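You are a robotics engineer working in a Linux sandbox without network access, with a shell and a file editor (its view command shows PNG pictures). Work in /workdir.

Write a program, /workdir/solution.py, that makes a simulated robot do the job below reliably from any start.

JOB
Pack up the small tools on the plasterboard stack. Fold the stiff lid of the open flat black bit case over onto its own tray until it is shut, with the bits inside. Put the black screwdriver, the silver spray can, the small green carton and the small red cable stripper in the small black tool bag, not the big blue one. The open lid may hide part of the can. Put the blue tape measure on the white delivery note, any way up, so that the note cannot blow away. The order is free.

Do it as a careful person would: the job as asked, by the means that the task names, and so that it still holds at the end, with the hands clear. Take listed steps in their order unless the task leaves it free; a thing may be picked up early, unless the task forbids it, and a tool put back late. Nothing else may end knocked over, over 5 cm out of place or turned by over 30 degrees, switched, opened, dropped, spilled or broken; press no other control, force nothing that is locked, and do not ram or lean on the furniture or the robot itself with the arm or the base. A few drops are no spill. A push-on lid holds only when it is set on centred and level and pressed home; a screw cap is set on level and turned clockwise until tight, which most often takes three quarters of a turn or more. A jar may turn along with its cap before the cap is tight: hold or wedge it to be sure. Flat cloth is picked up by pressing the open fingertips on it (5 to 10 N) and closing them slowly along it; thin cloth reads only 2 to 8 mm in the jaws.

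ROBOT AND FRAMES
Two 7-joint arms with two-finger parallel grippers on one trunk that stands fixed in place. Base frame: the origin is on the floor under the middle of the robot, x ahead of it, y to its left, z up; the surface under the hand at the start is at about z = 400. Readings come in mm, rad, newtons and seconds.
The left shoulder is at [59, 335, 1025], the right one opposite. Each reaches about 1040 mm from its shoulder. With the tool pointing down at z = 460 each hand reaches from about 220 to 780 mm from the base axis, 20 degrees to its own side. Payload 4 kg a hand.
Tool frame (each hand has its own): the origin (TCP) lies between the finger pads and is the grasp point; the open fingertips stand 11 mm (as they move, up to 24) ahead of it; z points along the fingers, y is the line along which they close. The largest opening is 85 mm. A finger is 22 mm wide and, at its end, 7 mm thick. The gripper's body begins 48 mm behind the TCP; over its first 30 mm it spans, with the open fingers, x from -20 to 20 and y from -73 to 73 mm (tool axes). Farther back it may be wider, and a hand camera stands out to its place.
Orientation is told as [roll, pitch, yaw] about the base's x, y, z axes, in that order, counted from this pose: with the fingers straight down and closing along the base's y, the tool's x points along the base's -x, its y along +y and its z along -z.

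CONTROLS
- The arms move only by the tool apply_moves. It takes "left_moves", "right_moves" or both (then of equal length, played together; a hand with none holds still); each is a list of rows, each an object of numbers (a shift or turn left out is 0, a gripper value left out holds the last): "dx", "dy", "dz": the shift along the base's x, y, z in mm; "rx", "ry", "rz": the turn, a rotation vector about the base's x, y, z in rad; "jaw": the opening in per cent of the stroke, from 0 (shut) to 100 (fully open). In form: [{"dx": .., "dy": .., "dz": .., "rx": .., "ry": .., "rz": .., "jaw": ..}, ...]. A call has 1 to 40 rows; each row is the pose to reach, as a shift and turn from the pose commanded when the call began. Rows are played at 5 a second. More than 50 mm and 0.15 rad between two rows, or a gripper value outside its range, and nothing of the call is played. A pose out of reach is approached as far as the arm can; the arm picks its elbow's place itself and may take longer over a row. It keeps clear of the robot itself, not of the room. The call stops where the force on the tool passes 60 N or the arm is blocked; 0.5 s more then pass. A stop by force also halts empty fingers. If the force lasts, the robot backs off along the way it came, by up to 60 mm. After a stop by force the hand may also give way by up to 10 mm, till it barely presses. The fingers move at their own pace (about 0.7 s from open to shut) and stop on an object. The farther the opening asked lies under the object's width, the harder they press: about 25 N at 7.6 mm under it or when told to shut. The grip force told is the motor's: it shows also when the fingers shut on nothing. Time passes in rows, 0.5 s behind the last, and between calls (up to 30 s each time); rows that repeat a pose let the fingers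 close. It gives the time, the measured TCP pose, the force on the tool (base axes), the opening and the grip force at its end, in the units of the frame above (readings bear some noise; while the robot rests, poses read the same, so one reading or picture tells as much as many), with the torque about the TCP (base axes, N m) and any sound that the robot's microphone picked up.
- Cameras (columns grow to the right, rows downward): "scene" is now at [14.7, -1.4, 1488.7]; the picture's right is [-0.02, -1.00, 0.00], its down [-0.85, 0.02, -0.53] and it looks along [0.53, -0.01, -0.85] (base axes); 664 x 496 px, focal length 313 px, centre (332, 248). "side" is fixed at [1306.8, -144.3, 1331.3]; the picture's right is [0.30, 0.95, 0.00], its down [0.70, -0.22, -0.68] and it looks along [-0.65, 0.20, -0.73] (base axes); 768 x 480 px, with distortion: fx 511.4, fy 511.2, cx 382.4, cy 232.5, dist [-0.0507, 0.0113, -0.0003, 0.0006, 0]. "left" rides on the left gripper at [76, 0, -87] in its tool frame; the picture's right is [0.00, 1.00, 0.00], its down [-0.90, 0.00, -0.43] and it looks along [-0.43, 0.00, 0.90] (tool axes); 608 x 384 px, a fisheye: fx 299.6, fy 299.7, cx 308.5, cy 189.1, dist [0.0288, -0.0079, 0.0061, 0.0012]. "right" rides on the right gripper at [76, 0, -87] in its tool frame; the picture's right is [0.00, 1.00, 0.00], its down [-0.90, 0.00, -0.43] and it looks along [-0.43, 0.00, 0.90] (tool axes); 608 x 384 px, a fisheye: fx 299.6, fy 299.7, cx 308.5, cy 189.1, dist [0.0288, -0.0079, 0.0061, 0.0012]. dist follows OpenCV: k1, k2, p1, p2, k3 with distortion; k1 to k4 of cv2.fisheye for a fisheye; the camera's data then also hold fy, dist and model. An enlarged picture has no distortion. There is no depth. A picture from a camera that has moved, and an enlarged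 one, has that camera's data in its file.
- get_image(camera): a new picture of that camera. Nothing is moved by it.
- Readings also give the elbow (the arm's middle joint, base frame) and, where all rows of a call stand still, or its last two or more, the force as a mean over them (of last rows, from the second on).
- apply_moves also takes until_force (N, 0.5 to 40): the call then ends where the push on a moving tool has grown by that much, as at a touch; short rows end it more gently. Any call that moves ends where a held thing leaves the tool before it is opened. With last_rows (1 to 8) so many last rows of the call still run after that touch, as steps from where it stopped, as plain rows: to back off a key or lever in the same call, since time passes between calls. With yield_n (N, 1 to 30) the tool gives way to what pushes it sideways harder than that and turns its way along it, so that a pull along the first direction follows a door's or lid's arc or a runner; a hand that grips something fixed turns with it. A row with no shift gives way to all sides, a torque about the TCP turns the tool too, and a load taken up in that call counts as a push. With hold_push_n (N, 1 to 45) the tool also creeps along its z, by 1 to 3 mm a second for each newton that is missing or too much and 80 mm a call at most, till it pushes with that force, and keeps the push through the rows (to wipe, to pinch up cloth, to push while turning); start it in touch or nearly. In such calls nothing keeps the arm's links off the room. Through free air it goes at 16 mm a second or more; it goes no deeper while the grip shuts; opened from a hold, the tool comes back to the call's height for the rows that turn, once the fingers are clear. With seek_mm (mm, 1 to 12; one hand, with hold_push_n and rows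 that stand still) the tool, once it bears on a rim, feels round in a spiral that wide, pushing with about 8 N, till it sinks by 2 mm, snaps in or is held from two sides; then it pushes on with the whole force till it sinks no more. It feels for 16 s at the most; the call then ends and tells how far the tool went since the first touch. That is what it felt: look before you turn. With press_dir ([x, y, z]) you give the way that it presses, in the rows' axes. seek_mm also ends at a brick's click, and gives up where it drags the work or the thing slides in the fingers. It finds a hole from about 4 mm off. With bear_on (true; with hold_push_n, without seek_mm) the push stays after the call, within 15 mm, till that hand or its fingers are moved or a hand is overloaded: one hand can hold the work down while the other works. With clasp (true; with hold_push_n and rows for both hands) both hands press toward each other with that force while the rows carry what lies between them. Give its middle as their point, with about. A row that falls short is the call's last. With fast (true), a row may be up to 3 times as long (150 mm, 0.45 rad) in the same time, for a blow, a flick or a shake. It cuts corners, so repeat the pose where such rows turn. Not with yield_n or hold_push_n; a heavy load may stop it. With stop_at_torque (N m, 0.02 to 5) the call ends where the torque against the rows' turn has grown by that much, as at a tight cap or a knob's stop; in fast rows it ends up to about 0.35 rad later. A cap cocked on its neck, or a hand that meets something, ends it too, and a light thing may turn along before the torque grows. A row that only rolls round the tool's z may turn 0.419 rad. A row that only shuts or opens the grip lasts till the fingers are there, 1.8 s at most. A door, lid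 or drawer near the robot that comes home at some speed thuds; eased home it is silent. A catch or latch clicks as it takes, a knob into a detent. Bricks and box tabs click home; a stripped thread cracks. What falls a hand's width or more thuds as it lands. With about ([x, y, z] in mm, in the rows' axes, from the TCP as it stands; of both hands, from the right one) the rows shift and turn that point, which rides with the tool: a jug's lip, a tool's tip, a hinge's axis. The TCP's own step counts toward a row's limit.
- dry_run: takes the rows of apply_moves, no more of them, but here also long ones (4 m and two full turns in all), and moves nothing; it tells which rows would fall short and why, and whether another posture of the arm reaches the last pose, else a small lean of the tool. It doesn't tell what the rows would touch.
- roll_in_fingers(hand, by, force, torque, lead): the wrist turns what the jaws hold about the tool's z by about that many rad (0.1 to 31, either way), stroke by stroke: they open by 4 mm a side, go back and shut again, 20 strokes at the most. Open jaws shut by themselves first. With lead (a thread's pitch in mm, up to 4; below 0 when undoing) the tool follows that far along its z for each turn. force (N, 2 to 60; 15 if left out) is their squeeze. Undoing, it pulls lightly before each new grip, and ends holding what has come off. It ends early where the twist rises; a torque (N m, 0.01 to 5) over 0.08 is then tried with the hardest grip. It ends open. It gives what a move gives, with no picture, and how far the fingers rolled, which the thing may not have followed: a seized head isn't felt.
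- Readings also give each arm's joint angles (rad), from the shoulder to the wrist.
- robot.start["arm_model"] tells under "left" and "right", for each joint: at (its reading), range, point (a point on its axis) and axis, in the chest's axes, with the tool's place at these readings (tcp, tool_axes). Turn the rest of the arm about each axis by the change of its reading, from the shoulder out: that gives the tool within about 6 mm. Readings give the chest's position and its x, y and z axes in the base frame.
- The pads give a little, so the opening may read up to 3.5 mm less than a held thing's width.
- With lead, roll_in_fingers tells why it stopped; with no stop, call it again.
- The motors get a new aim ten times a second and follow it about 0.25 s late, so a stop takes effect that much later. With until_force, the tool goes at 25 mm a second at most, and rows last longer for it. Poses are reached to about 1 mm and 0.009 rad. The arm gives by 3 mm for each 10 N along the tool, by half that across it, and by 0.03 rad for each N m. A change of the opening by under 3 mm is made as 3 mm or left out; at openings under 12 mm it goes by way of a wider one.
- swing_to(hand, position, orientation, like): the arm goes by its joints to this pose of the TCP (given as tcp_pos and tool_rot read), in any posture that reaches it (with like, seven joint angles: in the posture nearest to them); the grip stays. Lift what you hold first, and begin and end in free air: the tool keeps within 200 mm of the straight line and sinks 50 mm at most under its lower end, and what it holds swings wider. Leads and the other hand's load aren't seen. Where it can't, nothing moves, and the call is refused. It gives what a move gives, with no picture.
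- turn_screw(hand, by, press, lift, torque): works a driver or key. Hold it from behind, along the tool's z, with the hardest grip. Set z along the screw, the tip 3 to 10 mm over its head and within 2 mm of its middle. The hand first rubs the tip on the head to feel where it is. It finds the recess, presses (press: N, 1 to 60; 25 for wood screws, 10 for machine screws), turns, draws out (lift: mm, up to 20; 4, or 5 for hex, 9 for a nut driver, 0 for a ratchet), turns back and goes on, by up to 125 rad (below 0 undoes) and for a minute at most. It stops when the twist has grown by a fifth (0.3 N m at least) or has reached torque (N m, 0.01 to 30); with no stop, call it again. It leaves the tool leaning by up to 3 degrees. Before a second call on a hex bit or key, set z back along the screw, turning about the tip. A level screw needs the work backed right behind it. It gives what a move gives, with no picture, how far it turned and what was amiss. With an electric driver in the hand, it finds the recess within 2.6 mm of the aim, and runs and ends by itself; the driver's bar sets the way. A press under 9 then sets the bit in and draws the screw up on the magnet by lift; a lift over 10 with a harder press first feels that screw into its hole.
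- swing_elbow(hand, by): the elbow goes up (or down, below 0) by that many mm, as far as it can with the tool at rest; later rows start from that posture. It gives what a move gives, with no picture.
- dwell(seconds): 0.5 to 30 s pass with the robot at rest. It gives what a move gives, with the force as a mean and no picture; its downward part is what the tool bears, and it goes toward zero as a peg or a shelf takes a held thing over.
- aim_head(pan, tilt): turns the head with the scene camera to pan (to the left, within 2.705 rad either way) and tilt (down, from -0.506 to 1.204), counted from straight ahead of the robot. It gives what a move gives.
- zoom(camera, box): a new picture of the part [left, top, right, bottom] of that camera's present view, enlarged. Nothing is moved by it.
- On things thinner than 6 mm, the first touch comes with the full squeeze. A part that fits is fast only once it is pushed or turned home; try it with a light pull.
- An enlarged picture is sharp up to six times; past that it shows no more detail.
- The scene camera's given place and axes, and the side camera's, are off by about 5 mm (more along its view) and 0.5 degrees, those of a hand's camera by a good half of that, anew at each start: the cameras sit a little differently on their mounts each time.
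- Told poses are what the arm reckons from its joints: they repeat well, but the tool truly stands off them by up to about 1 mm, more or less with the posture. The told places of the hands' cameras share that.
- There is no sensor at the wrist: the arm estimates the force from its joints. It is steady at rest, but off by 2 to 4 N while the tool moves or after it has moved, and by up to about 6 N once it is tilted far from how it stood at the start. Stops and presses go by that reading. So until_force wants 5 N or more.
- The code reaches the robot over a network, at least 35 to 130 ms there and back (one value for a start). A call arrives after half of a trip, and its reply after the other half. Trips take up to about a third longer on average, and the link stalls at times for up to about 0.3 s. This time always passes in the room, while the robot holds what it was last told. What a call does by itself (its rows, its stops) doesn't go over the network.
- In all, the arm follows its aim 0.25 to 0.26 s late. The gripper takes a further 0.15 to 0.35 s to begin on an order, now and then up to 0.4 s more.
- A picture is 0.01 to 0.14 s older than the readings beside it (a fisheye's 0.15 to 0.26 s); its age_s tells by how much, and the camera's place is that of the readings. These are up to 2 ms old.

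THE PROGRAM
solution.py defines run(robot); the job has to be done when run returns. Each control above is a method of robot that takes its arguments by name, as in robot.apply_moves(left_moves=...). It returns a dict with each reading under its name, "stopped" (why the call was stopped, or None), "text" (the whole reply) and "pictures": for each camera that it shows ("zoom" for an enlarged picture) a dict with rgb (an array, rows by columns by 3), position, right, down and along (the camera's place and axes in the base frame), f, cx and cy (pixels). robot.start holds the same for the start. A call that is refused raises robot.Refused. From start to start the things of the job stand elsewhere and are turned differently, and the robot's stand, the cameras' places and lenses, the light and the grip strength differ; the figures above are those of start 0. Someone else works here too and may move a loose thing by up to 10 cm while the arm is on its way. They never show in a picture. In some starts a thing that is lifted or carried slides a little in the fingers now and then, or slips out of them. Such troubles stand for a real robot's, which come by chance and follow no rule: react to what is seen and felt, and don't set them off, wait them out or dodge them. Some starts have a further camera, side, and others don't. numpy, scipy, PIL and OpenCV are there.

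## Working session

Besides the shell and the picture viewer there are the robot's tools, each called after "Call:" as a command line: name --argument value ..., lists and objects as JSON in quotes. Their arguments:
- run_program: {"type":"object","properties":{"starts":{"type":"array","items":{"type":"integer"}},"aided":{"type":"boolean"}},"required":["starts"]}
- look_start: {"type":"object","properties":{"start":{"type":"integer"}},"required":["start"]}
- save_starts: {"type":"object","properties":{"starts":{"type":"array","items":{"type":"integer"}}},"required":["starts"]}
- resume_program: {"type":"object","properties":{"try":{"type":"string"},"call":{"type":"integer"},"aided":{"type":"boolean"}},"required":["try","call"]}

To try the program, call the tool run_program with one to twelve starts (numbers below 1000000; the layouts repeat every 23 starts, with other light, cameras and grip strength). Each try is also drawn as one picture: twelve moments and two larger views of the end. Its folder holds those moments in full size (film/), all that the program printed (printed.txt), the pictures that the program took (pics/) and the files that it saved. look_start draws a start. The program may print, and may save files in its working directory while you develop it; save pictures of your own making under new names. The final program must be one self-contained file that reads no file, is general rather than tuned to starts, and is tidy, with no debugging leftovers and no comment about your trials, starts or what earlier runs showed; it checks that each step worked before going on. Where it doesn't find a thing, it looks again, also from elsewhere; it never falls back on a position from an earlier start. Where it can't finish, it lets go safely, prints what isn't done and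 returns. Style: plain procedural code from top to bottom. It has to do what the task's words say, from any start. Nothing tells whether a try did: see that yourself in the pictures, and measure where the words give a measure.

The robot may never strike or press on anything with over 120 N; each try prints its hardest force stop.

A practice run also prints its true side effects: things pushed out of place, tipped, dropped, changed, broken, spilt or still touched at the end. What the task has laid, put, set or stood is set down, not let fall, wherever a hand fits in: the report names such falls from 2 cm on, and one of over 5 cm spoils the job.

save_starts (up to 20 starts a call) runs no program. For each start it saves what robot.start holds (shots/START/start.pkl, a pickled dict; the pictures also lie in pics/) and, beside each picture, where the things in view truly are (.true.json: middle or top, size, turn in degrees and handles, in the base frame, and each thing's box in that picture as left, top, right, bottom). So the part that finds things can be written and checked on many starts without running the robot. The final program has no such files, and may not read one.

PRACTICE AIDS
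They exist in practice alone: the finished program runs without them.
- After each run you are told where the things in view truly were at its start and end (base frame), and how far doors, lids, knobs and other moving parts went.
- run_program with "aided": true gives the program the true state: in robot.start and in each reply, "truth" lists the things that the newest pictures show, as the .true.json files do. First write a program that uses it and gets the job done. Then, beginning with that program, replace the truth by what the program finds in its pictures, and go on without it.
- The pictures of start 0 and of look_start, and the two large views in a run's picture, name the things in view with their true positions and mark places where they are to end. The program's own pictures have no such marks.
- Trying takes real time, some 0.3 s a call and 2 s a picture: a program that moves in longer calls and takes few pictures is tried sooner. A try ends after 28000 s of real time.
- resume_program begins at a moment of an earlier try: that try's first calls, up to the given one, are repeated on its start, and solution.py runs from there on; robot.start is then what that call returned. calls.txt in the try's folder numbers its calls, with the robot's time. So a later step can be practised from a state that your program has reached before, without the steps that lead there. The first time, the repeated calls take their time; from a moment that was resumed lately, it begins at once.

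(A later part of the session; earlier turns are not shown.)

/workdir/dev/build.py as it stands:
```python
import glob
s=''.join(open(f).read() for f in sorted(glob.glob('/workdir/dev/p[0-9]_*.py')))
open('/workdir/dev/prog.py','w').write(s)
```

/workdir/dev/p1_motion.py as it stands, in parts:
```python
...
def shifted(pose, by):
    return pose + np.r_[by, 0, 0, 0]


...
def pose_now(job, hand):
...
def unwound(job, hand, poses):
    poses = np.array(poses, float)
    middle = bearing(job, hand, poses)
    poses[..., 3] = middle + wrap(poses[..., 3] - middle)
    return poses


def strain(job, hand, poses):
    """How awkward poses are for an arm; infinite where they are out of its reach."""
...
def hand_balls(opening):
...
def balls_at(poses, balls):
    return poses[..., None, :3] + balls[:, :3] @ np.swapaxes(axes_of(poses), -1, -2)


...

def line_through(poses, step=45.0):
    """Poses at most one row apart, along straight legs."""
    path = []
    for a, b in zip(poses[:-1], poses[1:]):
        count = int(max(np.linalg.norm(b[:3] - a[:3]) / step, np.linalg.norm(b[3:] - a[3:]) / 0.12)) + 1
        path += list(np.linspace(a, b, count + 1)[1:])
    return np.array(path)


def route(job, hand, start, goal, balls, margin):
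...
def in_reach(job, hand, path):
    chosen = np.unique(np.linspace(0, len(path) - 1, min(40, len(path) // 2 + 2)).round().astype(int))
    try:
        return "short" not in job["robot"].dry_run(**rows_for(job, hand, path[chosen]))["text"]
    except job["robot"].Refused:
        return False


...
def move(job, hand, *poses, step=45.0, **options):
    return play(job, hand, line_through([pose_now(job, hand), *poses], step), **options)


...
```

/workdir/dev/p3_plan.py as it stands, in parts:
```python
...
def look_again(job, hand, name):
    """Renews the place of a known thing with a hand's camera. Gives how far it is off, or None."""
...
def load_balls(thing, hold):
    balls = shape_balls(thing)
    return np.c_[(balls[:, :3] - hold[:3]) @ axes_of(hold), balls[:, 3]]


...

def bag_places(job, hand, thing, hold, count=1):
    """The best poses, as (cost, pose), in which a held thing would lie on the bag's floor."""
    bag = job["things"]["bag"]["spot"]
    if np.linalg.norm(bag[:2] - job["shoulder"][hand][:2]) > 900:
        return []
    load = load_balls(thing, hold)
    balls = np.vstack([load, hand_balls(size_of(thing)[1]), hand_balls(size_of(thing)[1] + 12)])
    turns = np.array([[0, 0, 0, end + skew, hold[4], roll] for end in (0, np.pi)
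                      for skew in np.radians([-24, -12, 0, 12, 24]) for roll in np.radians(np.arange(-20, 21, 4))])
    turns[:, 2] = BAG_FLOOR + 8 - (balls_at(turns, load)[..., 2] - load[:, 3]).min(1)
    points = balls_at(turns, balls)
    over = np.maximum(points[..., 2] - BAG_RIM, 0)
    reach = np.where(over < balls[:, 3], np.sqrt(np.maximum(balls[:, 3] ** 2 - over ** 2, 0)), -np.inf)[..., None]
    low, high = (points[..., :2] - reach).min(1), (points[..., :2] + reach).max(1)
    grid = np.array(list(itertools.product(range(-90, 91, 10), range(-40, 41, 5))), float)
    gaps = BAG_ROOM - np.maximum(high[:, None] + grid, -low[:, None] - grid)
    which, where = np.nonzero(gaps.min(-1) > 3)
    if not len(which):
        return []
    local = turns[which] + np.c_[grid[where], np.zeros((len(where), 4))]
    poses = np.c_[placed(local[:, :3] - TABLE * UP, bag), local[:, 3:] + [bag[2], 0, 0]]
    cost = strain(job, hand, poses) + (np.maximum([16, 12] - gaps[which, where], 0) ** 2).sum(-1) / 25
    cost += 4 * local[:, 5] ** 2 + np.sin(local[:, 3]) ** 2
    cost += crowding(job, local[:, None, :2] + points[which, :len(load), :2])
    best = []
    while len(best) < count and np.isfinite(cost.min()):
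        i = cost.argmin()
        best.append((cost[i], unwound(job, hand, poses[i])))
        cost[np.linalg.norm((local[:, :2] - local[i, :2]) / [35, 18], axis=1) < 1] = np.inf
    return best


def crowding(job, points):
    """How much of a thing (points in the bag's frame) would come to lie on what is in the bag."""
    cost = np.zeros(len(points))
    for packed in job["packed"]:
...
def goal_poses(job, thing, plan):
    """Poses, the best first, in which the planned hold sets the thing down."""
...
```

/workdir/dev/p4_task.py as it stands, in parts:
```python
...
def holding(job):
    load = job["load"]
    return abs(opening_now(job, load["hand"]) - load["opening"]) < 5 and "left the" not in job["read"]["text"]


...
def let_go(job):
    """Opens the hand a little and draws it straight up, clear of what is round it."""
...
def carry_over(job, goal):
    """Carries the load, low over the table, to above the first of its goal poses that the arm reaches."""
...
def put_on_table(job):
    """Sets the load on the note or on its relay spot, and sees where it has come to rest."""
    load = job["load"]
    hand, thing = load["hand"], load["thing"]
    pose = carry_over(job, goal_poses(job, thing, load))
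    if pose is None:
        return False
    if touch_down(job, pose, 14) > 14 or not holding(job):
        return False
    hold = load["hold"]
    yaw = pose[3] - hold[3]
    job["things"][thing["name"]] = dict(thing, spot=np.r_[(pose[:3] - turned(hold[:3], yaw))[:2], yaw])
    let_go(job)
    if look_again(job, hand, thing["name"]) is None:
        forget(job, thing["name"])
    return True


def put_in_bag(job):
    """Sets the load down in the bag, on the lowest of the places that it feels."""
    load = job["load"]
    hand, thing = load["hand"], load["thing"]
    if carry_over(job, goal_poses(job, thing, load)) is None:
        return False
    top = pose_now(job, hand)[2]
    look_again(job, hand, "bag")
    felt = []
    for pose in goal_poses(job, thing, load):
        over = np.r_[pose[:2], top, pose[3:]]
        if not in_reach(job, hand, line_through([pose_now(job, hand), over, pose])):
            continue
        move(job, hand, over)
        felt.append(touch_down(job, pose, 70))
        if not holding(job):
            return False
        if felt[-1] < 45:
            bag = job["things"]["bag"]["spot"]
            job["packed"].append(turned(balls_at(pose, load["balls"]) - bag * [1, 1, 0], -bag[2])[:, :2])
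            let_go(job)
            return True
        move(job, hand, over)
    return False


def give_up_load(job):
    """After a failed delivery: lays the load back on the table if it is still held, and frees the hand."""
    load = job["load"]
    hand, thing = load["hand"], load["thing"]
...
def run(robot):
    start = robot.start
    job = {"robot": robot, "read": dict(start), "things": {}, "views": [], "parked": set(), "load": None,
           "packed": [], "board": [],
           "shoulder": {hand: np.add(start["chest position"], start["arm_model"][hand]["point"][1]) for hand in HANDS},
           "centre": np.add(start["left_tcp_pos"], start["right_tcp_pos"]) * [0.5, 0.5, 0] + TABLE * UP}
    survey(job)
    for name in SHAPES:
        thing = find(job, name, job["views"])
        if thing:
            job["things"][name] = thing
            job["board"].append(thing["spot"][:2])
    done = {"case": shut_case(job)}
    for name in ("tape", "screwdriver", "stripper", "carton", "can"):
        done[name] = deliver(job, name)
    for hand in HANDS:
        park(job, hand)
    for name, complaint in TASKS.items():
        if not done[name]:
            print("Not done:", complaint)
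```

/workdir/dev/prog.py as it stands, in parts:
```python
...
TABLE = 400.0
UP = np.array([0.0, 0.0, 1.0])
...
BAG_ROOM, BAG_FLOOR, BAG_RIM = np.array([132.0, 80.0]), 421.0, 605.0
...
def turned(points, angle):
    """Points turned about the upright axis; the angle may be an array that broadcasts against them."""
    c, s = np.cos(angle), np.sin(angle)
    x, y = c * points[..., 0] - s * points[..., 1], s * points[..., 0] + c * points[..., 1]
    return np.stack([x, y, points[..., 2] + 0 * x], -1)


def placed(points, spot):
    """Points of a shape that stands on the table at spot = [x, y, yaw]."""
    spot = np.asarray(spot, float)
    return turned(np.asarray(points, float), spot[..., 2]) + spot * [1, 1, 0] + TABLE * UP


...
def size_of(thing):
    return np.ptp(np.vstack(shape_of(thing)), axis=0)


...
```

```bash
cd /workdir; awk '/> deliver can/{f=1} f' runs/009_start3/log.txt | cut -c1-230 | head -70
```

```text
 > deliver can
    > take can
       > choose_plan
          #115 177s apply left n=22 [300.0, 600.0, 950.0] w 85.3 0.0 F [1.9, 0.4, -1.0] J [-0.6, 0.2, 0.3, 1.9, -0.1, 1.0, 0.1]
       < choose_plan ('right', np.float64(12.3), array([28.28, -0.  , 31.29,  3.14,  0.68,  0.  ]), array([629.  ,  74.13,   4.71]), array([-59.26,  -9.39,   7.  ])) cpu 2.0
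       #118 183s apply right n=25 [851.0, -198.0, 549.0] w 85.3 0.0 F [-1.8, -0.1, 1.2] J [0.2, 1.5, -0.0, 1.0, -0.3, -0.0, 0.3]
       find can [21] (array([ 879.  , -194.  ,   -2.98]), 0, 0) true (array([ 879.  , -194.  ,   -2.98]), 0) 0.0s
       > choose_plan
       < choose_plan ('right', np.float64(11.7), array([28.28, -0.  , 31.29,  3.14,  0.68,  0.  ]), array([629.  ,  74.13,   4.71]), array([-59.26,  -9.39,   7.  ])) cpu 1.8
       #122 186s apply right n=4 [850.0, -199.0, 482.0] w 80.3 0.0 F [-1.1, 0.8, -0.5] J [0.2, 1.7, -0.0, 0.8, -0.3, -0.0, 0.3]
       #123 190s apply right n=12 [852.0, -199.0, 431.0] w 80.3 0.2 F [-0.3, -0.1, -0.2] J [0.2, 1.8, 0.0, 0.6, -0.3, 0.0, 0.3]
       #124 191s apply right n=1 [852.0, -199.0, 431.0] w 51.8 40.4 F [0.0, 0.2, 0.7] J [0.2, 1.8, 0.0, 0.6, -0.3, 0.0, 0.3]
       #125 194s apply right n=9 [792.0, -208.0, 458.0] w 51.8 40.3 F [-1.5, -1.0, -2.3] J [0.1, 1.7, -0.2, 1.1, -0.3, -0.3, 0.5]
    < take True cpu 3.8
    > put_on_table
       > carry_over
          #127 198s apply right n=15 [630.0, 45.0, 456.0] w 51.8 39.7 F [-1.7, -1.1, -3.3] J [-0.0, 2.0, -1.1, 0.8, 0.7, 0.6, 1.4]
       < carry_over [629.    45.85 431.29   1.57   0.68   0.  ] cpu 0.0
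       > touch_down
          #128 199s apply right n=2 [628.0, 46.0, 445.0] w 51.8 40.3 F [-2.0, 1.8, -2.3] J [0.0, 2.0, -1.1, 0.7, 0.7, 0.6, 1.4]
          #129 201s apply right n=9 [630.0, 47.0, 432.0] w 51.8 40.1 F [-2.1, 0.0, -1.1] J [0.0, 2.0, -1.1, 0.7, 0.6, 0.6, 1.4] stopped in row 7 (right hand): the force on the tool changed by as much as was asked; the commanded po
       < touch_down 0.9141918272853786 cpu 0.0
       #130 202s apply right n=1 [630.0, 47.0, 432.0] w 65.5 0.0 F [-2.1, 0.1, -1.5] J [0.0, 2.0, -1.1, 0.7, 0.6, 0.6, 1.4]
       #131 204s apply right n=6 [629.0, 47.0, 532.0] w 65.5 0.1 F [-0.6, 0.3, 0.5] J [-0.1, 1.8, -1.0, 1.0, 0.6, 0.6, 1.2]
       #132 205s apply right n=1 [629.0, 46.0, 532.0] w 85.3 0.1 F [-1.7, -0.1, -1.4] J [-0.1, 1.8, -1.0, 1.0, 0.6, 0.6, 1.2]
       find can [22] (array([632.  ,  74.  ,  -1.57]), 0, 0) true (array([632.  ,  74.  ,  -1.57]), 0) 0.0s
    < put_on_table True cpu 0.0
    > take can
       > choose_plan
          #134 214s apply right n=29 [300.0, -600.0, 950.0] w 85.3 0.0 F [-0.5, 0.3, -1.4] J [-0.8, 0.2, 0.1, 1.9, -0.0, 1.0, 0.0]
       < choose_plan ('left', np.float64(6.8), array([-31.7 ,   0.  ,  31.7 ,   0.  ,   0.58,   0.  ]), None, array([0., 0., 7.])) cpu 1.9
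       #137 219s apply left n=23 [632.0, 106.0, 552.0] w 85.3 0.1 F [2.1, -1.3, -2.3] J [-0.3, 1.6, -0.8, 1.2, 0.5, 0.6, 1.4]
       find can [23] (array([632.  ,  74.  ,  -1.57]), 0, 0) true (array([632.  ,  74.  ,  -1.57]), 0) 0.0s
       > choose_plan
       < choose_plan ('left', np.float64(6.1), array([-31.7 ,   0.  ,  31.7 ,   0.  ,   0.58,   0.  ]), None, array([0., 0., 7.])) cpu 1.7
       #141 223s apply left n=4 [632.0, 106.0, 482.0] w 80.3 0.1 F [1.8, 0.4, -0.9] J [-0.2, 1.8, -0.8, 1.0, 0.5, 0.6, 1.4]
       #142 226s apply left n=12 [632.0, 105.0, 431.0] w 80.3 0.1 F [2.9, -0.3, -1.2] J [-0.2, 1.9, -0.9, 0.9, 0.5, 0.6, 1.5]
       #143 228s apply left n=1 [632.0, 105.0, 432.0] w 51.5 40.1 F [3.0, 0.0, -1.0] J [-0.2, 1.9, -0.9, 0.9, 0.5, 0.6, 1.5]
       #144 229s apply left n=5 [632.0, 106.0, 459.0] w 51.5 40.8 F [2.7, 1.3, -3.0] J [-0.2, 1.8, -0.8, 1.0, 0.5, 0.6, 1.5]
    < take True cpu 3.6
    > put_in_bag
       > carry_over
          #146 233s apply left n=14 [883.0, 360.0, 665.0] w 51.5 40.3 F [2.5, 1.0, -1.5] J [-0.2, 1.4, -0.3, 0.9, 0.2, 0.3, 0.6]
       < carry_over [883.13 359.96 463.74  -0.47   0.58   0.21] cpu 0.0
       find bag [24] (array([855.  , 357.  ,  -0.68]), 0, 0) true (array([855.  , 357.  ,  -0.68]), 0) 0.0s
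       #149 234s apply left n=2 [883.0, 360.0, 664.0] w 51.5 40.1 F [2.2, 0.7, -1.2] J [-0.2, 1.4, -0.3, 0.9, 0.2, 0.3, 0.6]
       > touch_down
          #150 235s apply left n=2 [884.0, 360.0, 665.0] w 51.5 40.7 F [3.4, 0.6, -1.2] J [-0.2, 1.4, -0.3, 0.9, 0.2, 0.3, 0.6]
          #151 237s apply left n=6 [883.0, 360.0, 534.0] w 51.5 40.3 F [2.2, 0.9, 1.1] J [-0.2, 1.6, -0.3, 0.7, 0.2, 0.2, 0.6]
          #152 238s apply left n=28 [884.0, 360.0, 533.0] w 51.5 40.3 F [3.3, 1.5, 0.0] J [-0.2, 1.7, -0.3, 0.7, 0.2, 0.3, 0.6] stopped in row 3 (left hand): the force on the tool changed by as much as was asked; the commanded pos
       < touch_down 69.45737233165562 cpu 0.0
       #153 240s apply left n=4 [882.0, 360.0, 664.0] w 51.5 40.3 F [2.8, 0.7, -3.0] J [-0.2, 1.4, -0.3, 0.9, 0.2, 0.3, 0.6]
    < put_in_bag False cpu 0.1
    > give_up_load
       > put_on_table
          > carry_over
             #155 247s apply left n=25 [397.0, -206.0, 458.0] w 51.5 40.6 F [3.2, -0.1, -1.0] J [1.6, 1.8, 0.8, 1.1, -0.4, 0.4, -1.3]
          < carry_over [ 397.3  -205.87  431.7    -0.      0.58    0.  ] cpu 0.0
          > touch_down
             #156 249s apply left n=2 [398.0, -206.0, 446.0] w 51.5 40.3 F [2.8, -0.2, -1.3] J [1.6, 1.7, 0.7, 1.0, -0.2, 0.4, -1.5]
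             #157 253s apply left n=9 [398.0, -206.0, 431.0] w 51.5 40.2 F [2.1, -0.6, 0.4] J [1.4, 1.7, 0.4, 1.0, 0.5, 0.4, -2.0] stopped in row 8 (left hand): the force on the tool changed by as much as was asked; the commanded 
          < touch_down -0.30427173545388086 cpu 0.0
          #158 254s apply left n=1 [398.0, -206.0, 431.0] w 65.5 0.1 F [1.8, 0.5, 1.0] J [1.4, 1.7, 0.4, 1.0, 0.5, 0.4, -2.0]
          #159 256s apply left n=6 [397.0, -206.0, 532.0] w 65.5 0.1 F [3.0, -0.6, -0.2] J [1.5, 1.5, 0.4, 1.2, 0.5, 0.4, -1.9]
          #160 257s apply left n=1 [397.0, -206.0, 532.0] w 85.3 0.1 F [2.9, -0.6, -0.3] J [1.5, 1.5, 0.4, 1.2, 0.5, 0.4, -1.9]
          find can [25] (array([ 429., -198.,    0.]), 0, 0) true (array([ 429., -198.,    0.]), 0) 0.0s
       < put_on_table True cpu 0.1
    < give_up_load None cpu 0.1
    > take can
       > choose_plan
```

```bash
cd /workdir; cat > dev/sheet.py <<'E'
import sys,pickle,numpy as np,cv2
# sheet.py run ids... [-s scale] [-g gamma]
a=sys.argv[1:]; sc=1; g=1; cols=3
while a[0].startswith('-'):
    k,v=a[:2]; a=a[2:]
    if k=='-s': sc=float(v)
    if k=='-g': g=float(v)
    if k=='-c': cols=int(v)
ims=[]
for x in a:
    if not x.isdigit(): R=pickle.load(open(f'/workdir/runs/{x}/rec.pkl','rb')); nm=x; continue
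    im=np.array(R['shots'][int(x)]['picture']['rgb']); im=(255*(im/255.)**g).astype(np.uint8)
    im=cv2.resize(im,(int(608*sc),int(608*sc*im.shape[0]/im.shape[1])),interpolation=cv2.INTER_AREA if sc<1 else cv2.INTER_CUBIC)
    cv2.putText(im,f'{nm} {x}',(4,14),0,.45,(255,255,0),1); ims.append(im)
h=max(i.shape[0] for i in ims); ims=[np.pad(i,((0,h-i.shape[0]),(0,0),(0,0))) for i in ims]
while len(ims)%cols: ims.append(ims[0]*0)
cv2.imwrite('/workdir/view/sheet.png',np.vstack([np.hstack(ims[i:i+cols]) for i in range(0,len(ims),cols)])[...,::-1])
E
grep -h "find bag" runs/009_start1/log.txt | head -5 | cut -c1-60;  grep -h "find bag" runs/008_start2/log.txt | cut -c1-60; python3 dev/sheet.py -g 0.6 -c 2 008_start2 15 18 20 22 009_start1 15 23
```

```text
 find bag [0, 1, 2, 3, 5, 6, 7, 8] (array([819.  , 392.  ,  
       find bag [15] (array([819.  , 392.  ,  -0.68]), 0, 0)
       find bag [17] (array([819.  , 392.  ,  -0.68]), 0, 0)
       find bag [19] (array([820.  , 392.  ,  -0.68]), 0, 0)
       find bag [23] (array([820.  , 392.  ,  -0.68]), 0, 0)
 find bag [0, 1, 2, 3, 5, 6, 7, 8] (array([302. , 707. ,   0
       find bag [15] (array([302. , 707. ,   0.1]), 0, 0) tr
       find bag [18] (array([302. , 707. ,   0.1]), 0, 0) tr
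       find bag [20] (array([302. , 707. ,   0.1]), 0, 0) tr
       find bag [22] (array([303. , 707. ,   0.1]), 0, 0) tr
```

View /workdir/view/sheet.png

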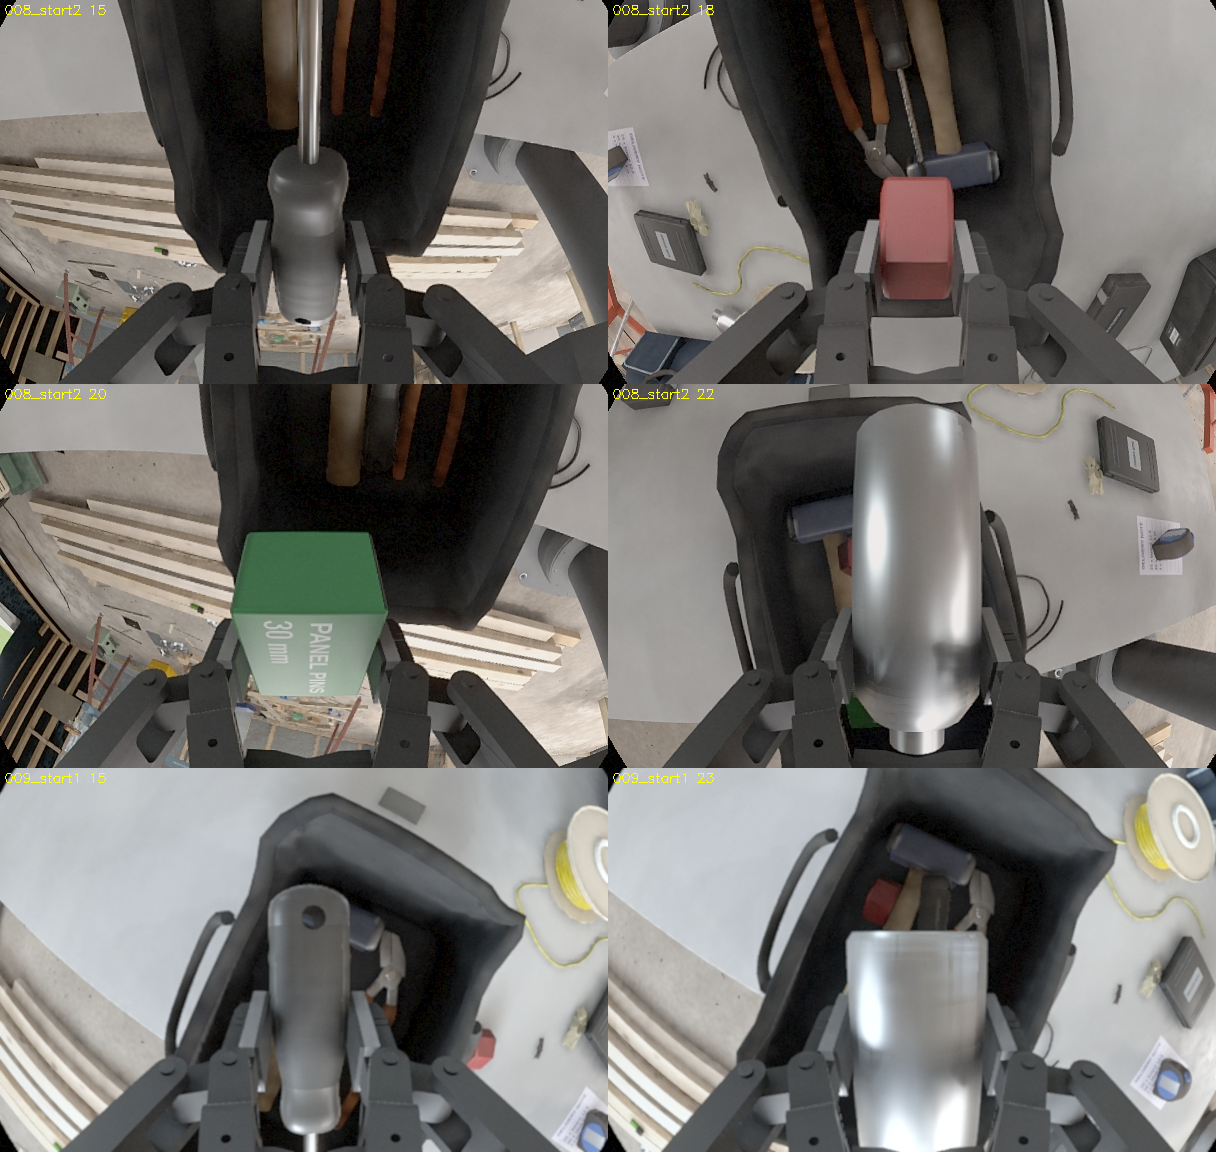

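```bash
cd /workdir; python3 - <<'E'
import re
def sub(f,a,b,cnt=1):
    s=open(f).read(); assert a in s,(f,a); open(f,'w').write(s.replace(a,b,cnt))
def func(f,name,new):
    s=open(f).read(); m=re.search(r'^def %s\(.*?(?=^\n\n|\Z)'%name,s,re.S|re.M); assert m,name
    open(f,'w').write(s[:m.start()]+new.strip('\n')+'\n'+s[m.end():])
open('dev/ed.py','w').write('''import re
def sub(f,a,b,cnt=1):
    f='/workdir/dev/'+f; s=open(f).read(); assert a in s,(f,a); open(f,'w').write(s.replace(a,b,cnt))
def func(f,name,new):
    f='/workdir/dev/'+f; s=open(f).read(); m=re.search(r'^def %s\\(.*?(?=^\\n\\n|\\Z)'%name,s,re.S|re.M); assert m,name
    open(f,'w').write(s[:m.start()]+new.strip('\\n')+'\\n'+s[m.end():])
''')
E
cd dev; python3 - <<'E'
from ed import *
func('p1_motion.py','line_through','''
def line_through(poses, step=45.0):
    """Poses at most one row apart, along straight legs."""
    path = []
    for a, b in zip(poses[:-1], poses[1:]):
        rows = max(np.linalg.norm(b[:3] - a[:3]) / step, np.linalg.norm(b[3:] - a[3:]) / min(0.12, step / 120))
        path += list(np.linspace(a, b, int(rows) + 2)[1:])
    return np.array(path)
''')
func('p3_plan.py','bag_places','''
def bag_places(job, hand, thing, hold, count=1):
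    """The best poses, as (cost, pose), in which a held thing would lie on the bag's floor."""
    bag = job["things"]["bag"]["spot"]
    if np.linalg.norm(bag[:2] - job["shoulder"][hand][:2]) > 900:
        return []
    load = load_balls(thing, hold)
    balls = np.vstack([load, hand_balls(size_of(thing)[1]), hand_balls(size_of(thing)[1] + 12)])
    turns = np.array([[0, 0, 0, end + skew, hold[4], roll] for end in (0, np.pi)
                      for skew in np.radians([-24, -12, 0, 12, 24]) for roll in np.radians(np.arange(-24, 25, 4))])
    turns[:, 2] = BAG_FLOOR - (balls_at(turns, load)[..., 2] - load[:, 3]).min(1)
    points = balls_at(turns, balls)
    over = np.maximum(points[..., 2] + 12 - BAG_RIM, 0)
    reach = np.where(over < balls[:, 3], np.sqrt(np.maximum(balls[:, 3] ** 2 - over ** 2, 0)), -np.inf)[..., None]
    low, high = (points[..., :2] - reach).min(1), (points[..., :2] + reach).max(1)
    grid = np.array(list(itertools.product(range(-90, 91, 10), range(-45, 46, 5))), float)
    gaps = BAG_ROOM - np.maximum(high[:, None] + grid, -low[:, None] - grid)
    which, where = np.nonzero(gaps.min(-1) > 3)
    if not len(which):
        return []
    local = turns[which] + np.c_[grid[where], np.zeros((len(where), 4))]
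    poses = np.c_[placed(local[:, :3] - TABLE * UP, bag), local[:, 3:] + [bag[2], 0, 0]]
    footprint = local[:, None, :2] + points[which, :len(load), :2]
    cost = strain(job, hand, poses + [0, 0, 12, 0, 0, 0])
    cost += (np.maximum([16, 11] - gaps[which, where], 0) ** 2).sum(-1) / 25
    cost += 3 * local[:, 5] ** 2 + np.sin(local[:, 3]) ** 2 + (pile_height(job, footprint).max(1) / 30) ** 2
    cost += 1 - np.minimum(np.abs(footprint.mean(1)) / [60, 30], 1).mean(-1)
    best = []
    while len(best) < count and np.isfinite(cost.min()):
        i = cost.argmin()
        best.append((cost[i], unwound(job, hand, poses[i])))
        cost[np.linalg.norm((local[:, :2] - local[i, :2]) / [50, 24], axis=1) < 1] = np.inf
        cost[np.abs(local[:, 3] - local[i, 3]) > 1] = np.inf
    return best
''')
func('p3_plan.py','crowding','''
def pile_height(job, points):
    """How high above the bag's floor the packed things may lie at points in the bag's frame."""
    cells = np.stack(np.meshgrid(np.arange(-140, 141, 5), np.arange(-90, 91, 5), indexing="ij"), -1)
    distance = np.linalg.norm(cells[..., None, :] - job["packed"][:, :2], axis=-1)
    heights = (job["packed"][:, 2] * np.clip((45 - distance) / 25, 0, 1)).max(-1, initial=0)
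    index = np.rint((points + [140, 90]) / 5).astype(int)
    return heights[index[..., 0], index[..., 1]]
''')
func('p4_task.py','touch_down','''
def touch_down(job, pose):
    """Feels its way over a pose and down. Gives how far above the pose the load came to bear; infinite if it did not."""
    hand = job["load"]["hand"]
    now = pose_now(job, hand)
    if not move(job, hand, np.r_[pose[:2], now[2], pose[3:]], shifted(pose, min(now[2] - pose[2], 65) * UP),
                step=5, until_force=8):
        now = pose_now(job, hand)
        return now[2] - pose[2] if np.linalg.norm(now[:2] - pose[:2]) < 6 else np.inf
    if move(job, hand, shifted(pose, -14 * UP), step=3, until_force=6) or not holding(job):
        return np.inf
    return pose_now(job, hand)[2] - pose[2]
''')
sub('p4_task.py','''    if touch_down(job, pose, 14) > 14 or not holding(job):
        return False
''','''    move(job, hand, shifted(pose, min(pose_now(job, hand)[2] - pose[2], 45) * UP), step=30)
    if touch_down(job, pose) > 14 or not holding(job):
        return False
''')
func('p4_task.py','put_in_bag','''
def put_in_bag(job):
    """Sets the load down in the bag, on the lowest of the places that it feels."""
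    load = job["load"]
    hand, thing = load["hand"], load["thing"]
    if carry_over(job, goal_poses(job, thing, load)) is None:
        return False
    look_again(job, hand, "bag")
    places, felt = goal_poses(job, thing, load), []
    for pose in places:
        over = np.r_[pose[:2], pose_now(job, hand)[2], pose[3:]]
        reachable = in_reach(job, hand, line_through([pose_now(job, hand), over, shifted(pose, 15 * UP)]))
        felt.append(touch_down(job, pose) if reachable else np.inf)
        if not holding(job):
            return False
        if felt[-1] < 22 or len(felt) == len(places) and felt[-1] < min(felt) + 5:
            break
        if reachable:
            move(job, hand, shifted(pose_now(job, hand), 35 * UP))
    else:
        felt.append(touch_down(job, places[np.argmin(felt)]) if places else np.inf)
    if felt[-1] > 62 or not holding(job):
        return False
    bag = job["things"]["bag"]["spot"]
    tops = turned(balls_at(pose_now(job, hand), load["balls"]) - [*bag[:2], BAG_FLOOR], -bag[2])
    job["packed"] = np.vstack([job["packed"], tops + load["balls"][:, 3:] * UP])
    let_go(job)
    return True
''')
sub('p4_task.py','"packed": [],','"packed": np.zeros((0, 3)),')
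sub('p4_task.py','"stripper", "carton", "can"):','"stripper", "can", "carton"):')
E
cd ..; python3 dev/build.py; sed -i 's/packed=\[\]/packed=np.zeros((0,3))/; s/"packed": *\[\]/"packed":np.zeros((0,3))/' dev/offplan.py; cat dev/offplan.py; python3 dev/offplan.py 3 2>&1 | tail -20
```

```text
import sys,pickle,json,glob,time; sys.path.insert(0,'/workdir/dev')
from prog import *
import truthy
np.set_printoptions(suppress=True,precision=2,linewidth=200)
def job_for(s):
    start=pickle.load(open(f'/workdir/shots/{s}/start.pkl','rb')); T={}
    for f in glob.glob(f'/workdir/shots/{s}/pics/*.true.json'): T.update(truthy.convert(json.load(open(f))['things']))
    if 'bag' not in T: T['bag']=dict(name='bag',rest=0,spot=np.r_[T['can']['spot'][:2]+[-24,552],np.radians(-39)])
    T.update(truthy.fixtures(T['bag']['spot']))
    return {"robot": None, "read": dict(start), "things": T, "views": [], "parked": set(), "load": None,"packed":np.zeros((0,3)), "board": [t['spot'][:2] for t in T.values()],
           "shoulder": {hand: np.add(start["chest position"], start["arm_model"][hand]["point"][1]) for hand in HANDS}}
if __name__=='__main__':
  for s in map(int,sys.argv[1:]):
    job=job_for(s); print('==',s,lid_strokes(job)[0][0],lid_strokes(job)[0][1][0]); job['things']['case']['rest']=6
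    for n in ("tape", "screwdriver", "stripper", "carton", "can"):
        t0=time.time(); th=job['things'][n]; P=plans_for(job,th)
        if not P: print(n,'NONE'); continue
        p=P[0]; g=goal_poses(job,th,p)[0]; bag=job['things']['bag']['spot']; gr=hold_poses(p['hold'][None],th['spot'])[0]
        print(f"{n[:6]:6} {p['hand']:5} {p['cost']:.1f} n={len(P)}",p['hold'][[0,2,3,4]],'relay' if p['relay'] is not None else '',p['relay'][0] if p['relay'] is not None else np.r_[turned(g[:3]-bag*[1,1,0],-bag[2]),wrap(g[3]-bag[2]),g[4:]],(way_out(job,th,p['hold'],gr)[1]-gr)[:2].round(),f'{time.time()-t0:.1f}s')
        if n=='tape': th['spot']=job['things']['note']['spot']
        else: job['things'].pop(n)
== 3 right [ 736.39 -213.38  511.67    2.14   -0.21    0.  ]
tape   right 0.1 n=17 [ 0.   54.63  3.14  0.  ]  [ -17.02 -527.2   454.63    2.41    0.      0.  ] [0. 0.] 0.1s
screwd left  2.2 n=11 [-43.27  27.7    0.     0.26]  [-40.    20.   450.39   0.21   0.26   0.28] [0. 0.] 0.6s
stripp left  1.4 n=17 [-5.08 28.24  0.    0.37]  [-30.    25.   450.15   0.21   0.37   0.28] [0. 0.] 1.0s
carton left  1.3 n=31 [ 3.25 35.38  3.14  0.47]  [-20.    20.   458.35   0.42   0.47   0.14] [0. 0.] 0.9s
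can    right 7.2 n=3 [28.28 31.29  3.14  0.68] relay [ 469.   -205.87    2.09] [-59.  -9.] 2.2s
```

Call:
run_program --starts '[3,5,6,7,9,10]' --aided true

```text
start 3: the program ran to its end; ended at 315 s after 194 calls; force stops 0; side effects: none; picture: runs/010_start3/film.png
truly, at the start (base frame, mm): bit case lid middle [714.0, -178.0, 468.0], turned to 100.0 degrees (shut 0.0, open 110.0); flat screwdriver middle [601.0, 106.0, 415.0], turned -45.0 degrees; small tool bag top [854.0, 357.0, 421.0], turned -39.0 degrees; silicone spray can middle [879.0, -194.0, 426.0], turned -81.0 degrees; cable stripper middle [768.0, 139.0, 413.0], turned 13.0 degrees; panel pins box middle [349.0, -208.0, 420.0], turned 166.0 degrees; tape measure middle [651.0, -337.0, 433.0], turned -82.0 degrees; delivery note middle [509.0, -42.0, 400.0], its own corners [[419.0, -49.0, 400.0], [485.0, -130.0, 400.0], [600.0, -36.0, 400.0], [533.0, 45.0, 400.0]], 100% lying open
truly, at the end (base frame, mm): bit case lid middle [674.0, -111.0, 419.0], turned to -0.0 degrees (shut 0.0, open 110.0); flat screwdriver middle [863.0, 353.0, 453.0], turned -34.0 degrees; small tool bag top [854.0, 357.0, 421.0], turned -39.0 degrees; silicone spray can middle [860.0, 425.0, 469.0], turned -144.0 degrees; cable stripper middle [926.0, 386.0, 436.0], turned -31.0 degrees; panel pins box middle [823.0, 390.0, 480.0], turned 131.0 degrees; tape measure middle [509.0, -42.0, 434.0], turned -81.0 degrees; delivery note middle [509.0, -43.0, 400.0], its own corners [[418.0, -50.0, 400.0], [485.0, -131.0, 400.0], [599.0, -37.0, 400.0], [533.0, 44.0, 400.0]], 100% lying open
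truly, parts that move: bit case lid turns from 0 (shut) to 110 (open) degrees: 100 at the start, -0 to 100 on the way, -0 at the end

start 5: the program ran to its end; ended at 369 s after 212 calls; force stops 0; side effects: none; picture: runs/010_start5/film.png
truly, at the start (base frame, mm): bit case lid middle [608.0, -214.0, 468.0], turned to 100.0 degrees (shut 0.0, open 110.0); flat screwdriver middle [397.0, 89.0, 415.0], turned -140.0 degrees; small tool bag top [748.0, 322.0, 421.0], turned -39.0 degrees; silicone spray can middle [773.0, -230.0, 426.0], turned -81.0 degrees; cable stripper middle [517.0, 121.0, 413.0], turned -119.0 degrees; panel pins box middle [332.0, -340.0, 420.0], turned -56.0 degrees; tape measure middle [587.0, -310.0, 433.0], turned -11.0 degrees; delivery note middle [403.0, -78.0, 400.0], its own corners [[313.0, -84.0, 400.0], [379.0, -165.0, 400.0], [494.0, -71.0, 400.0], [427.0, 10.0, 400.0]], 100% lying open; frame sealant cartridge middle [646.0, -592.0, 570.0], turned -5.0 degrees
truly, at the end (base frame, mm): bit case lid middle [565.0, -147.0, 419.0], turned to -0.0 degrees (shut 0.0, open 110.0); flat screwdriver middle [753.0, 306.0, 442.0], turned 122.0 degrees; small tool bag top [748.0, 321.0, 421.0], turned -39.0 degrees; silicone spray can middle [697.0, 366.0, 470.0], turned -62.0 degrees; cable stripper middle [713.0, 332.0, 444.0], turned -52.0 degrees; panel pins box middle [776.0, 331.0, 470.0], turned -27.0 degrees; tape measure middle [404.0, -78.0, 434.0], turned -21.0 degrees; delivery note middle [403.0, -78.0, 400.0], its own corners [[313.0, -84.0, 400.0], [379.0, -165.0, 400.0], [494.0, -71.0, 400.0], [427.0, 10.0, 400.0]], 100% lying open
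truly, parts that move: bit case lid turns from 0 (shut) to 110 (open) degrees: 100 at the start, -0 to 100 on the way, -0 at the end

start 6: the program ran to its end; ended at 270 s after 205 calls; force stops 0; side effects: none; picture: runs/010_start6/film.png
truly, at the start (base frame, mm): bit case lid middle [631.0, 329.0, 468.0], turned to 100.0 degrees (shut 0.0, open 110.0); flat screwdriver middle [271.0, 304.0, 415.0], turned 104.0 degrees; small tool bag top [352.0, 807.0, 421.0], turned 6.0 degrees; silicone spray can middle [759.0, 434.0, 426.0], turned -36.0 degrees; cable stripper middle [606.0, 685.0, 413.0], turned 31.0 degrees; panel pins box middle [486.0, 81.0, 420.0], turned 70.0 degrees; tape measure middle [732.0, 49.0, 433.0], turned -44.0 degrees; delivery note middle [390.0, 280.0, 400.0], its own corners [[331.0, 211.0, 400.0], [435.0, 201.0, 400.0], [449.0, 349.0, 400.0], [345.0, 359.0, 400.0]], 100% lying open; sheath scrap middle [458.0, 500.0, 403.0], turned 20.0 degrees; tape scrap middle [515.0, 443.0, 407.0], turned 0.0 degrees
truly, at the end (base frame, mm): bit case lid middle [554.0, 345.0, 419.0], turned to -0.0 degrees (shut 0.0, open 110.0); flat screwdriver middle [362.0, 793.0, 447.0], turned 174.0 degrees; small tool bag top [352.0, 807.0, 421.0], turned 6.0 degrees; silicone spray can middle [306.0, 798.0, 462.0], turned 98.0 degrees; cable stripper middle [295.0, 753.0, 441.0], turned -172.0 degrees; panel pins box middle [420.0, 851.0, 475.0], turned 159.0 degrees; tape measure middle [390.0, 279.0, 434.0], turned -125.0 degrees; delivery note middle [390.0, 280.0, 400.0], its own corners [[331.0, 211.0, 400.0], [435.0, 201.0, 400.0], [449.0, 349.0, 400.0], [345.0, 359.0, 400.0]], 100% lying open
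truly, parts that move: bit case lid turns from 0 (shut) to 110 (open) degrees: 100 at the start, -0 to 100 on the way, -0 at the end

start 7: the program ran to its end; ended at 343 s after 194 calls; force stops 0; side effects: none; picture: runs/010_start7/film.png
truly, at the start (base frame, mm): bit case lid middle [679.0, -213.0, 468.0], turned to 100.0 degrees (shut 0.0, open 110.0); flat screwdriver middle [506.0, 57.0, 415.0], turned -47.0 degrees; small tool bag top [819.0, 322.0, 421.0], turned -39.0 degrees; silicone spray can middle [843.0, -230.0, 426.0], turned -81.0 degrees; cable stripper middle [701.0, 87.0, 413.0], turned 160.0 degrees; panel pins box middle [338.0, -263.0, 420.0], turned 43.0 degrees; tape measure middle [433.0, -269.0, 433.0], turned 28.0 degrees; delivery note middle [474.0, -78.0, 400.0], its own corners [[383.0, -84.0, 400.0], [450.0, -165.0, 400.0], [564.0, -71.0, 400.0], [498.0, 10.0, 400.0]], 100% lying open; driver bit middle [599.0, -171.0, 407.0], turned -57.0 degrees; driver bit middle [612.0, -155.0, 407.0], turned -62.0 degrees; frame sealant cartridge middle [717.0, -592.0, 570.0], turned -5.0 degrees; driver bit middle [640.0, -151.0, 407.0], turned -52.0 degrees; bit case middle [638.0, -150.0, 405.0], turned -147.0 degrees
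truly, at the end (base frame, mm): bit case lid middle [637.0, -147.0, 419.0], turned to -0.0 degrees (shut 0.0, open 110.0); flat screwdriver middle [826.0, 329.0, 456.0], turned -23.0 degrees; small tool bag top [819.0, 322.0, 421.0], turned -39.0 degrees; silicone spray can middle [854.0, 368.0, 466.0], turned 66.0 degrees; cable stripper middle [810.0, 425.0, 437.0], turned 158.0 degrees; panel pins box middle [866.0, 270.0, 465.0], turned 178.0 degrees; tape measure middle [474.0, -78.0, 434.0], turned 39.0 degrees; delivery note middle [474.0, -78.0, 400.0], its own corners [[383.0, -84.0, 400.0], [450.0, -165.0, 400.0], [564.0, -71.0, 400.0], [498.0, 10.0, 400.0]], 100% lying open
truly, parts that move: bit case lid turns from 0 (shut) to 110 (open) degrees: 100 at the start, -0 to 100 on the way, -0 at the end

start 9: the program ran to its end; ended at 281 s after 157 calls; force stops 0; side effects: none; picture: runs/010_start9/film.png
truly, at the start (base frame, mm): bit case lid middle [714.0, -178.0, 468.0], turned to 100.0 degrees (shut 0.0, open 110.0); flat screwdriver middle [601.0, 106.0, 415.0], turned -45.0 degrees; small tool bag top [854.0, 357.0, 421.0], turned -39.0 degrees; silicone spray can middle [879.0, -194.0, 426.0], turned -81.0 degrees; cable stripper middle [773.0, 87.0, 413.0], turned 142.0 degrees; panel pins box middle [594.0, -239.0, 420.0], turned 124.0 degrees; tape measure middle [604.0, -420.0, 433.0], turned 157.0 degrees; delivery note middle [509.0, -42.0, 400.0], its own corners [[419.0, -49.0, 400.0], [485.0, -130.0, 400.0], [600.0, -36.0, 400.0], [533.0, 45.0, 400.0]], 100% lying open
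truly, at the end (base frame, mm): bit case lid middle [675.0, -110.0, 419.0], turned to -0.0 degrees (shut 0.0, open 110.0); flat screwdriver middle [877.0, 381.0, 466.0], turned -26.0 degrees; small tool bag top [855.0, 357.0, 421.0], turned -39.0 degrees; silicone spray can middle [814.0, 325.0, 457.0], turned 50.0 degrees; cable stripper middle [888.0, 321.0, 436.0], turned 149.0 degrees; panel pins box middle [897.0, 335.0, 477.0], turned 164.0 degrees; tape measure middle [510.0, -41.0, 434.0], turned 159.0 degrees; delivery note middle [509.0, -42.0, 400.0], its own corners [[419.0, -49.0, 400.0], [485.0, -130.0, 400.0], [600.0, -36.0, 400.0], [533.0, 45.0, 400.0]], 100% lying open
truly, parts that move: bit case lid turns from 0 (shut) to 110 (open) degrees: 100 at the start, -0 to 100 on the way, -0 at the end

start 10: the program ran to its end; ended at 487 s after 283 calls; force stops 0; side effects: none; picture: runs/010_start10/film.png
truly, at the start (base frame, mm): bit case lid middle [644.0, -178.0, 468.0], turned to 100.0 degrees (shut 0.0, open 110.0); flat screwdriver middle [496.0, 135.0, 415.0], turned -65.0 degrees; small tool bag top [784.0, 357.0, 421.0], turned -39.0 degrees; silicone spray can middle [808.0, -195.0, 426.0], turned -81.0 degrees; cable stripper middle [650.0, 161.0, 413.0], turned -138.0 degrees; panel pins box middle [349.0, -271.0, 420.0], turned 21.0 degrees; tape measure middle [479.0, -388.0, 433.0], turned -80.0 degrees; delivery note middle [438.0, -42.0, 400.0], its own corners [[348.0, -49.0, 400.0], [415.0, -130.0, 400.0], [529.0, -36.0, 400.0], [462.0, 45.0, 400.0]], 100% lying open; frame sealant cartridge middle [681.0, -557.0, 570.0], turned -5.0 degrees
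truly, at the end (base frame, mm): bit case lid middle [602.0, -111.0, 419.0], turned to -0.0 degrees (shut 0.0, open 110.0); flat screwdriver middle [775.0, 361.0, 451.0], turned -38.0 degrees; small tool bag top [784.0, 357.0, 421.0], turned -39.0 degrees; silicone spray can middle [801.0, 372.0, 475.0], turned -130.0 degrees; cable stripper middle [861.0, 383.0, 436.0], turned 140.0 degrees; panel pins box middle [631.0, 72.0, 424.0], turned 29.0 degrees; tape measure middle [438.0, -42.0, 433.0], turned -50.0 degrees; delivery note middle [437.0, -44.0, 400.0], its own corners [[346.0, -50.0, 400.0], [413.0, -131.0, 400.0], [527.0, -37.0, 400.0], [461.0, 44.0, 400.0]], 100% lying open
truly, parts that move: bit case lid turns from 0 (shut) to 110 (open) degrees: 100 at the start, -0 to 100 on the way, -0 at the end
Not done: the green carton is not in the bag
```

```bash
cd /workdir; for r in runs/010_*; do echo == $r; awk '/> deliver/{printf "\n%s:",$3} /< touch_down/{printf " %.0f",$3} /give_up_load None/{printf " GIVEUP"} /< take False/{printf " TAKEFAIL"}' $r/log.txt; echo; done; awk '/> deliver carton/{f=1} f' runs/010_start10/log.txt | cut -c1-330 | head -50; grep -h -o "heard.*\|left the.*\|slip.*" runs/0*/log.txt | cut -c1-40 | sort | uniq -c
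```

```text
== runs/010_start10

tape: 0
screwdriver: 28 23
stripper: 31 39 31 37 30
can: -1 33 34 29
carton: 78 77 78 0 GIVEUP 76 77 77 81 6 GIVEUP TAKEFAIL TAKEFAIL TAKEFAIL TAKEFAIL TAKEFAIL TAKEFAIL
== runs/010_start3

tape: 1
screwdriver: 27
stripper: 36
can: 6 35
carton: TAKEFAIL TAKEFAIL TAKEFAIL 77 59
== runs/010_start5

tape: 0
screwdriver: 24 33 35 24
stripper: 30 30 16
can: 0 30 39 30 38 30
carton: 40 46 37 29
== runs/010_start6

tape: -0
screwdriver: 21
stripper: 32 19
can: 24 20
carton: 41 48 72 73 41
== runs/010_start7

tape: 1
screwdriver: TAKEFAIL 26 21
stripper: 33 48 42 33
can: 0 41 34 30
carton: 41 52 41
== runs/010_start9

tape: 2
screwdriver: 26
stripper: 41 56 41
can: 6 53
carton: 45
 > deliver carton
    > take carton
       > choose_plan
       < choose_plan ('left', np.float64(9.6), array([-1.  ,  0.  , 36.09,  0.  ,  0.14,  0.  ]), None, array([0., 0., 7.])) cpu 2.2
       #156 288s apply left n=25 [348.0, -272.0, 541.0] w 85.3 0.1 F [0.1, 0.9, -0.3] J [1.3, 1.5, 0.5, 0.8, -0.4, 0.9, -1.4]
       find carton [22] (array([ 349.  , -271.  ,    0.37]), 0, 0) true (array([ 349.  , -271.  ,    0.37]), 0) 0.0s
       > choose_plan
       < choose_plan ('left', np.float64(9.5), array([-1.  ,  0.  , 36.09,  0.  ,  0.14,  0.  ]), None, array([0., 0., 7.])) cpu 2.3
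       #160 292s apply left n=4 [348.0, -271.0, 470.0] w 78.5 0.0 F [0.0, 0.4, 0.0] J [1.3, 1.7, 0.5, 0.5, -0.4, 0.9, -1.5]
       #161 294s apply left n=8 [349.0, -271.0, 436.0] w 78.5 0.0 F [-0.2, 1.8, -0.1] J [1.3, 1.8, 0.5, 0.4, -0.4, 1.0, -1.5]
       #162 296s apply left n=1 [349.0, -272.0, 436.0] w 49.3 25.7 F [-2.3, 0.9, 1.3] J [1.3, 1.8, 0.5, 0.4, -0.4, 1.0, -1.5]
       #163 298s apply left n=5 [348.0, -271.0, 463.0] w 49.3 26.0 F [0.8, 0.4, -2.8] J [1.3, 1.7, 0.5, 0.5, -0.4, 0.9, -1.5]
    < take True cpu 4.6
    > put_in_bag
       > carry_over
          #165 304s apply left n=24 [747.0, 373.0, 668.0] w 49.3 26.0 F [-0.5, 0.3, -3.0] J [-0.2, 1.3, -0.3, 0.8, 0.2, 1.0, 0.7]
       < carry_over [746.62 374.4  458.14  -0.68   0.14  -0.07] cpu 0.0
       find bag [23] (array([784.  , 357.  ,  -0.68]), 0, 0) true (array([784.  , 357.  ,  -0.68]), 0) 0.0s
       > touch_down
          #168 311s apply left n=31 [746.0, 375.0, 536.0] w 49.3 25.8 F [-0.5, -0.5, -1.3] J [-0.2, 1.6, -0.3, 0.7, 0.2, 0.9, 0.8] stopped in row 29 (left hand): the force on the tool changed by as much as was asked; the commanded pose now l
       < touch_down 78.25589755321215 cpu 0.0
       #169 313s apply left n=2 [746.0, 375.0, 571.0] w 49.3 25.9 F [-0.8, -0.1, -2.1] J [-0.2, 1.5, -0.3, 0.7, 0.2, 0.9, 0.8]
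       > touch_down
          #171 317s apply left n=18 [762.0, 394.0, 537.0] w 49.3 25.6 F [-1.4, 0.5, 0.3] J [-0.1, 1.5, -0.1, 0.9, 0.3, 0.5, 0.6] stopped in row 17 (left hand): the force on the tool changed by as much as was asked; the commanded pose now l
       < touch_down 77.37148333408493 cpu 0.0
       #172 318s apply left n=2 [762.0, 394.0, 573.0] w 49.3 26.0 F [0.0, 1.4, -3.2] J [-0.1, 1.4, -0.1, 1.0, 0.3, 0.5, 0.6]
       > touch_down
          #174 322s apply left n=22 [802.0, 362.0, 538.0] w 49.3 26.1 F [1.5, -0.4, -2.3] J [-0.0, 1.6, -0.1, 0.7, 0.3, 0.7, 0.6] stopped in row 21 (left hand): the force on the tool changed by as much as was asked; the commanded pose now l
       < touch_down 77.67148333408488 cpu 0.0
    < put_in_bag False cpu 0.1
    > give_up_load
       > put_on_table
          > carry_over
             #176 326s apply left n=13 [628.0, 154.0, 608.0] w 49.3 26.6 F [0.2, 0.4, -2.9] J [0.4, 1.2, 0.1, 1.4, -0.0, 0.4, -0.3]
          < carry_over [628.   154.13 436.09   0.     0.14   0.  ] cpu 0.0
          #177 328s apply left n=6 [627.0, 154.0, 480.0] w 49.3 26.0 F [0.6, 0.7, -2.9] J [0.4, 1.5, 0.1, 1.2, -0.0, 0.3, -0.3]
          > touch_down
             #178 330s apply left n=3 [628.0, 154.0, 480.0] w 49.3 26.0 F [-1.5, 0.8, -1.1] J [0.4, 1.5, 0.1, 1.2, -0.0, 0.3, -0.3]
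             #179 334s apply left n=21 [629.0, 154.0, 436.0] w 49.3 26.0 F [0.6, 0.7, -1.1] J [0.3, 1.6, 0.1, 1.1, -0.0, 0.3, -0.3] stopped in row 18 (left hand): the force on the tool changed by as much as was asked; the commanded pose now l
          < touch_down 0.20600151454726756 cpu 0.0
          #180 335s apply left n=1 [629.0, 154.0, 436.0] w 63.6 0.0 F [0.2, 0.9, -0.3] J [0.3, 1.6, 0.1, 1.1, -0.0, 0.3, -0.3]
          #181 337s apply left n=6 [628.0, 154.0, 536.0] w 63.6 0.1 F [-0.1, 1.2, -0.3] J [0.3, 1.3, 0.1, 1.3, -0.0, 0.3, -0.3]
          #182 338s apply left n=1 [628.0, 154.0, 536.0] w 85.3 0.0 F [-0.6, 0.7, -0.7] J [0.4, 1.3, 0.1, 1.3, -0.0, 0.3, -0.3]
          find carton [24] (array([629., 154.,   0.]), 0, 0) true (array([629., 154.,   0.]), 0) 0.0s
       < put_on_table True cpu 0.1
    < give_up_load None cpu 0.1
    > take carton
       > choose_plan
       < choose_plan ('left', np.float64(8.3), array([-1.85,  0.  , 35.92,  0.  ,  0.26,  0.  ]), None, array([0., 0., 7.])) cpu 2.2
       #186 342s apply left n=4 [627.0, 154.0, 536.0] w 85.3 0.1 F [-0.2, -0.3, 0.8] J [0.4, 1.3, 0.1, 1.5, -0.0, 0.1, -0.3]
      3 heard: click
      2 heard: click stopped in row 10 (left han
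      6 heard: click stopped in row 10 (right ha
      4 heard: click stopped in row 11 (right ha
```

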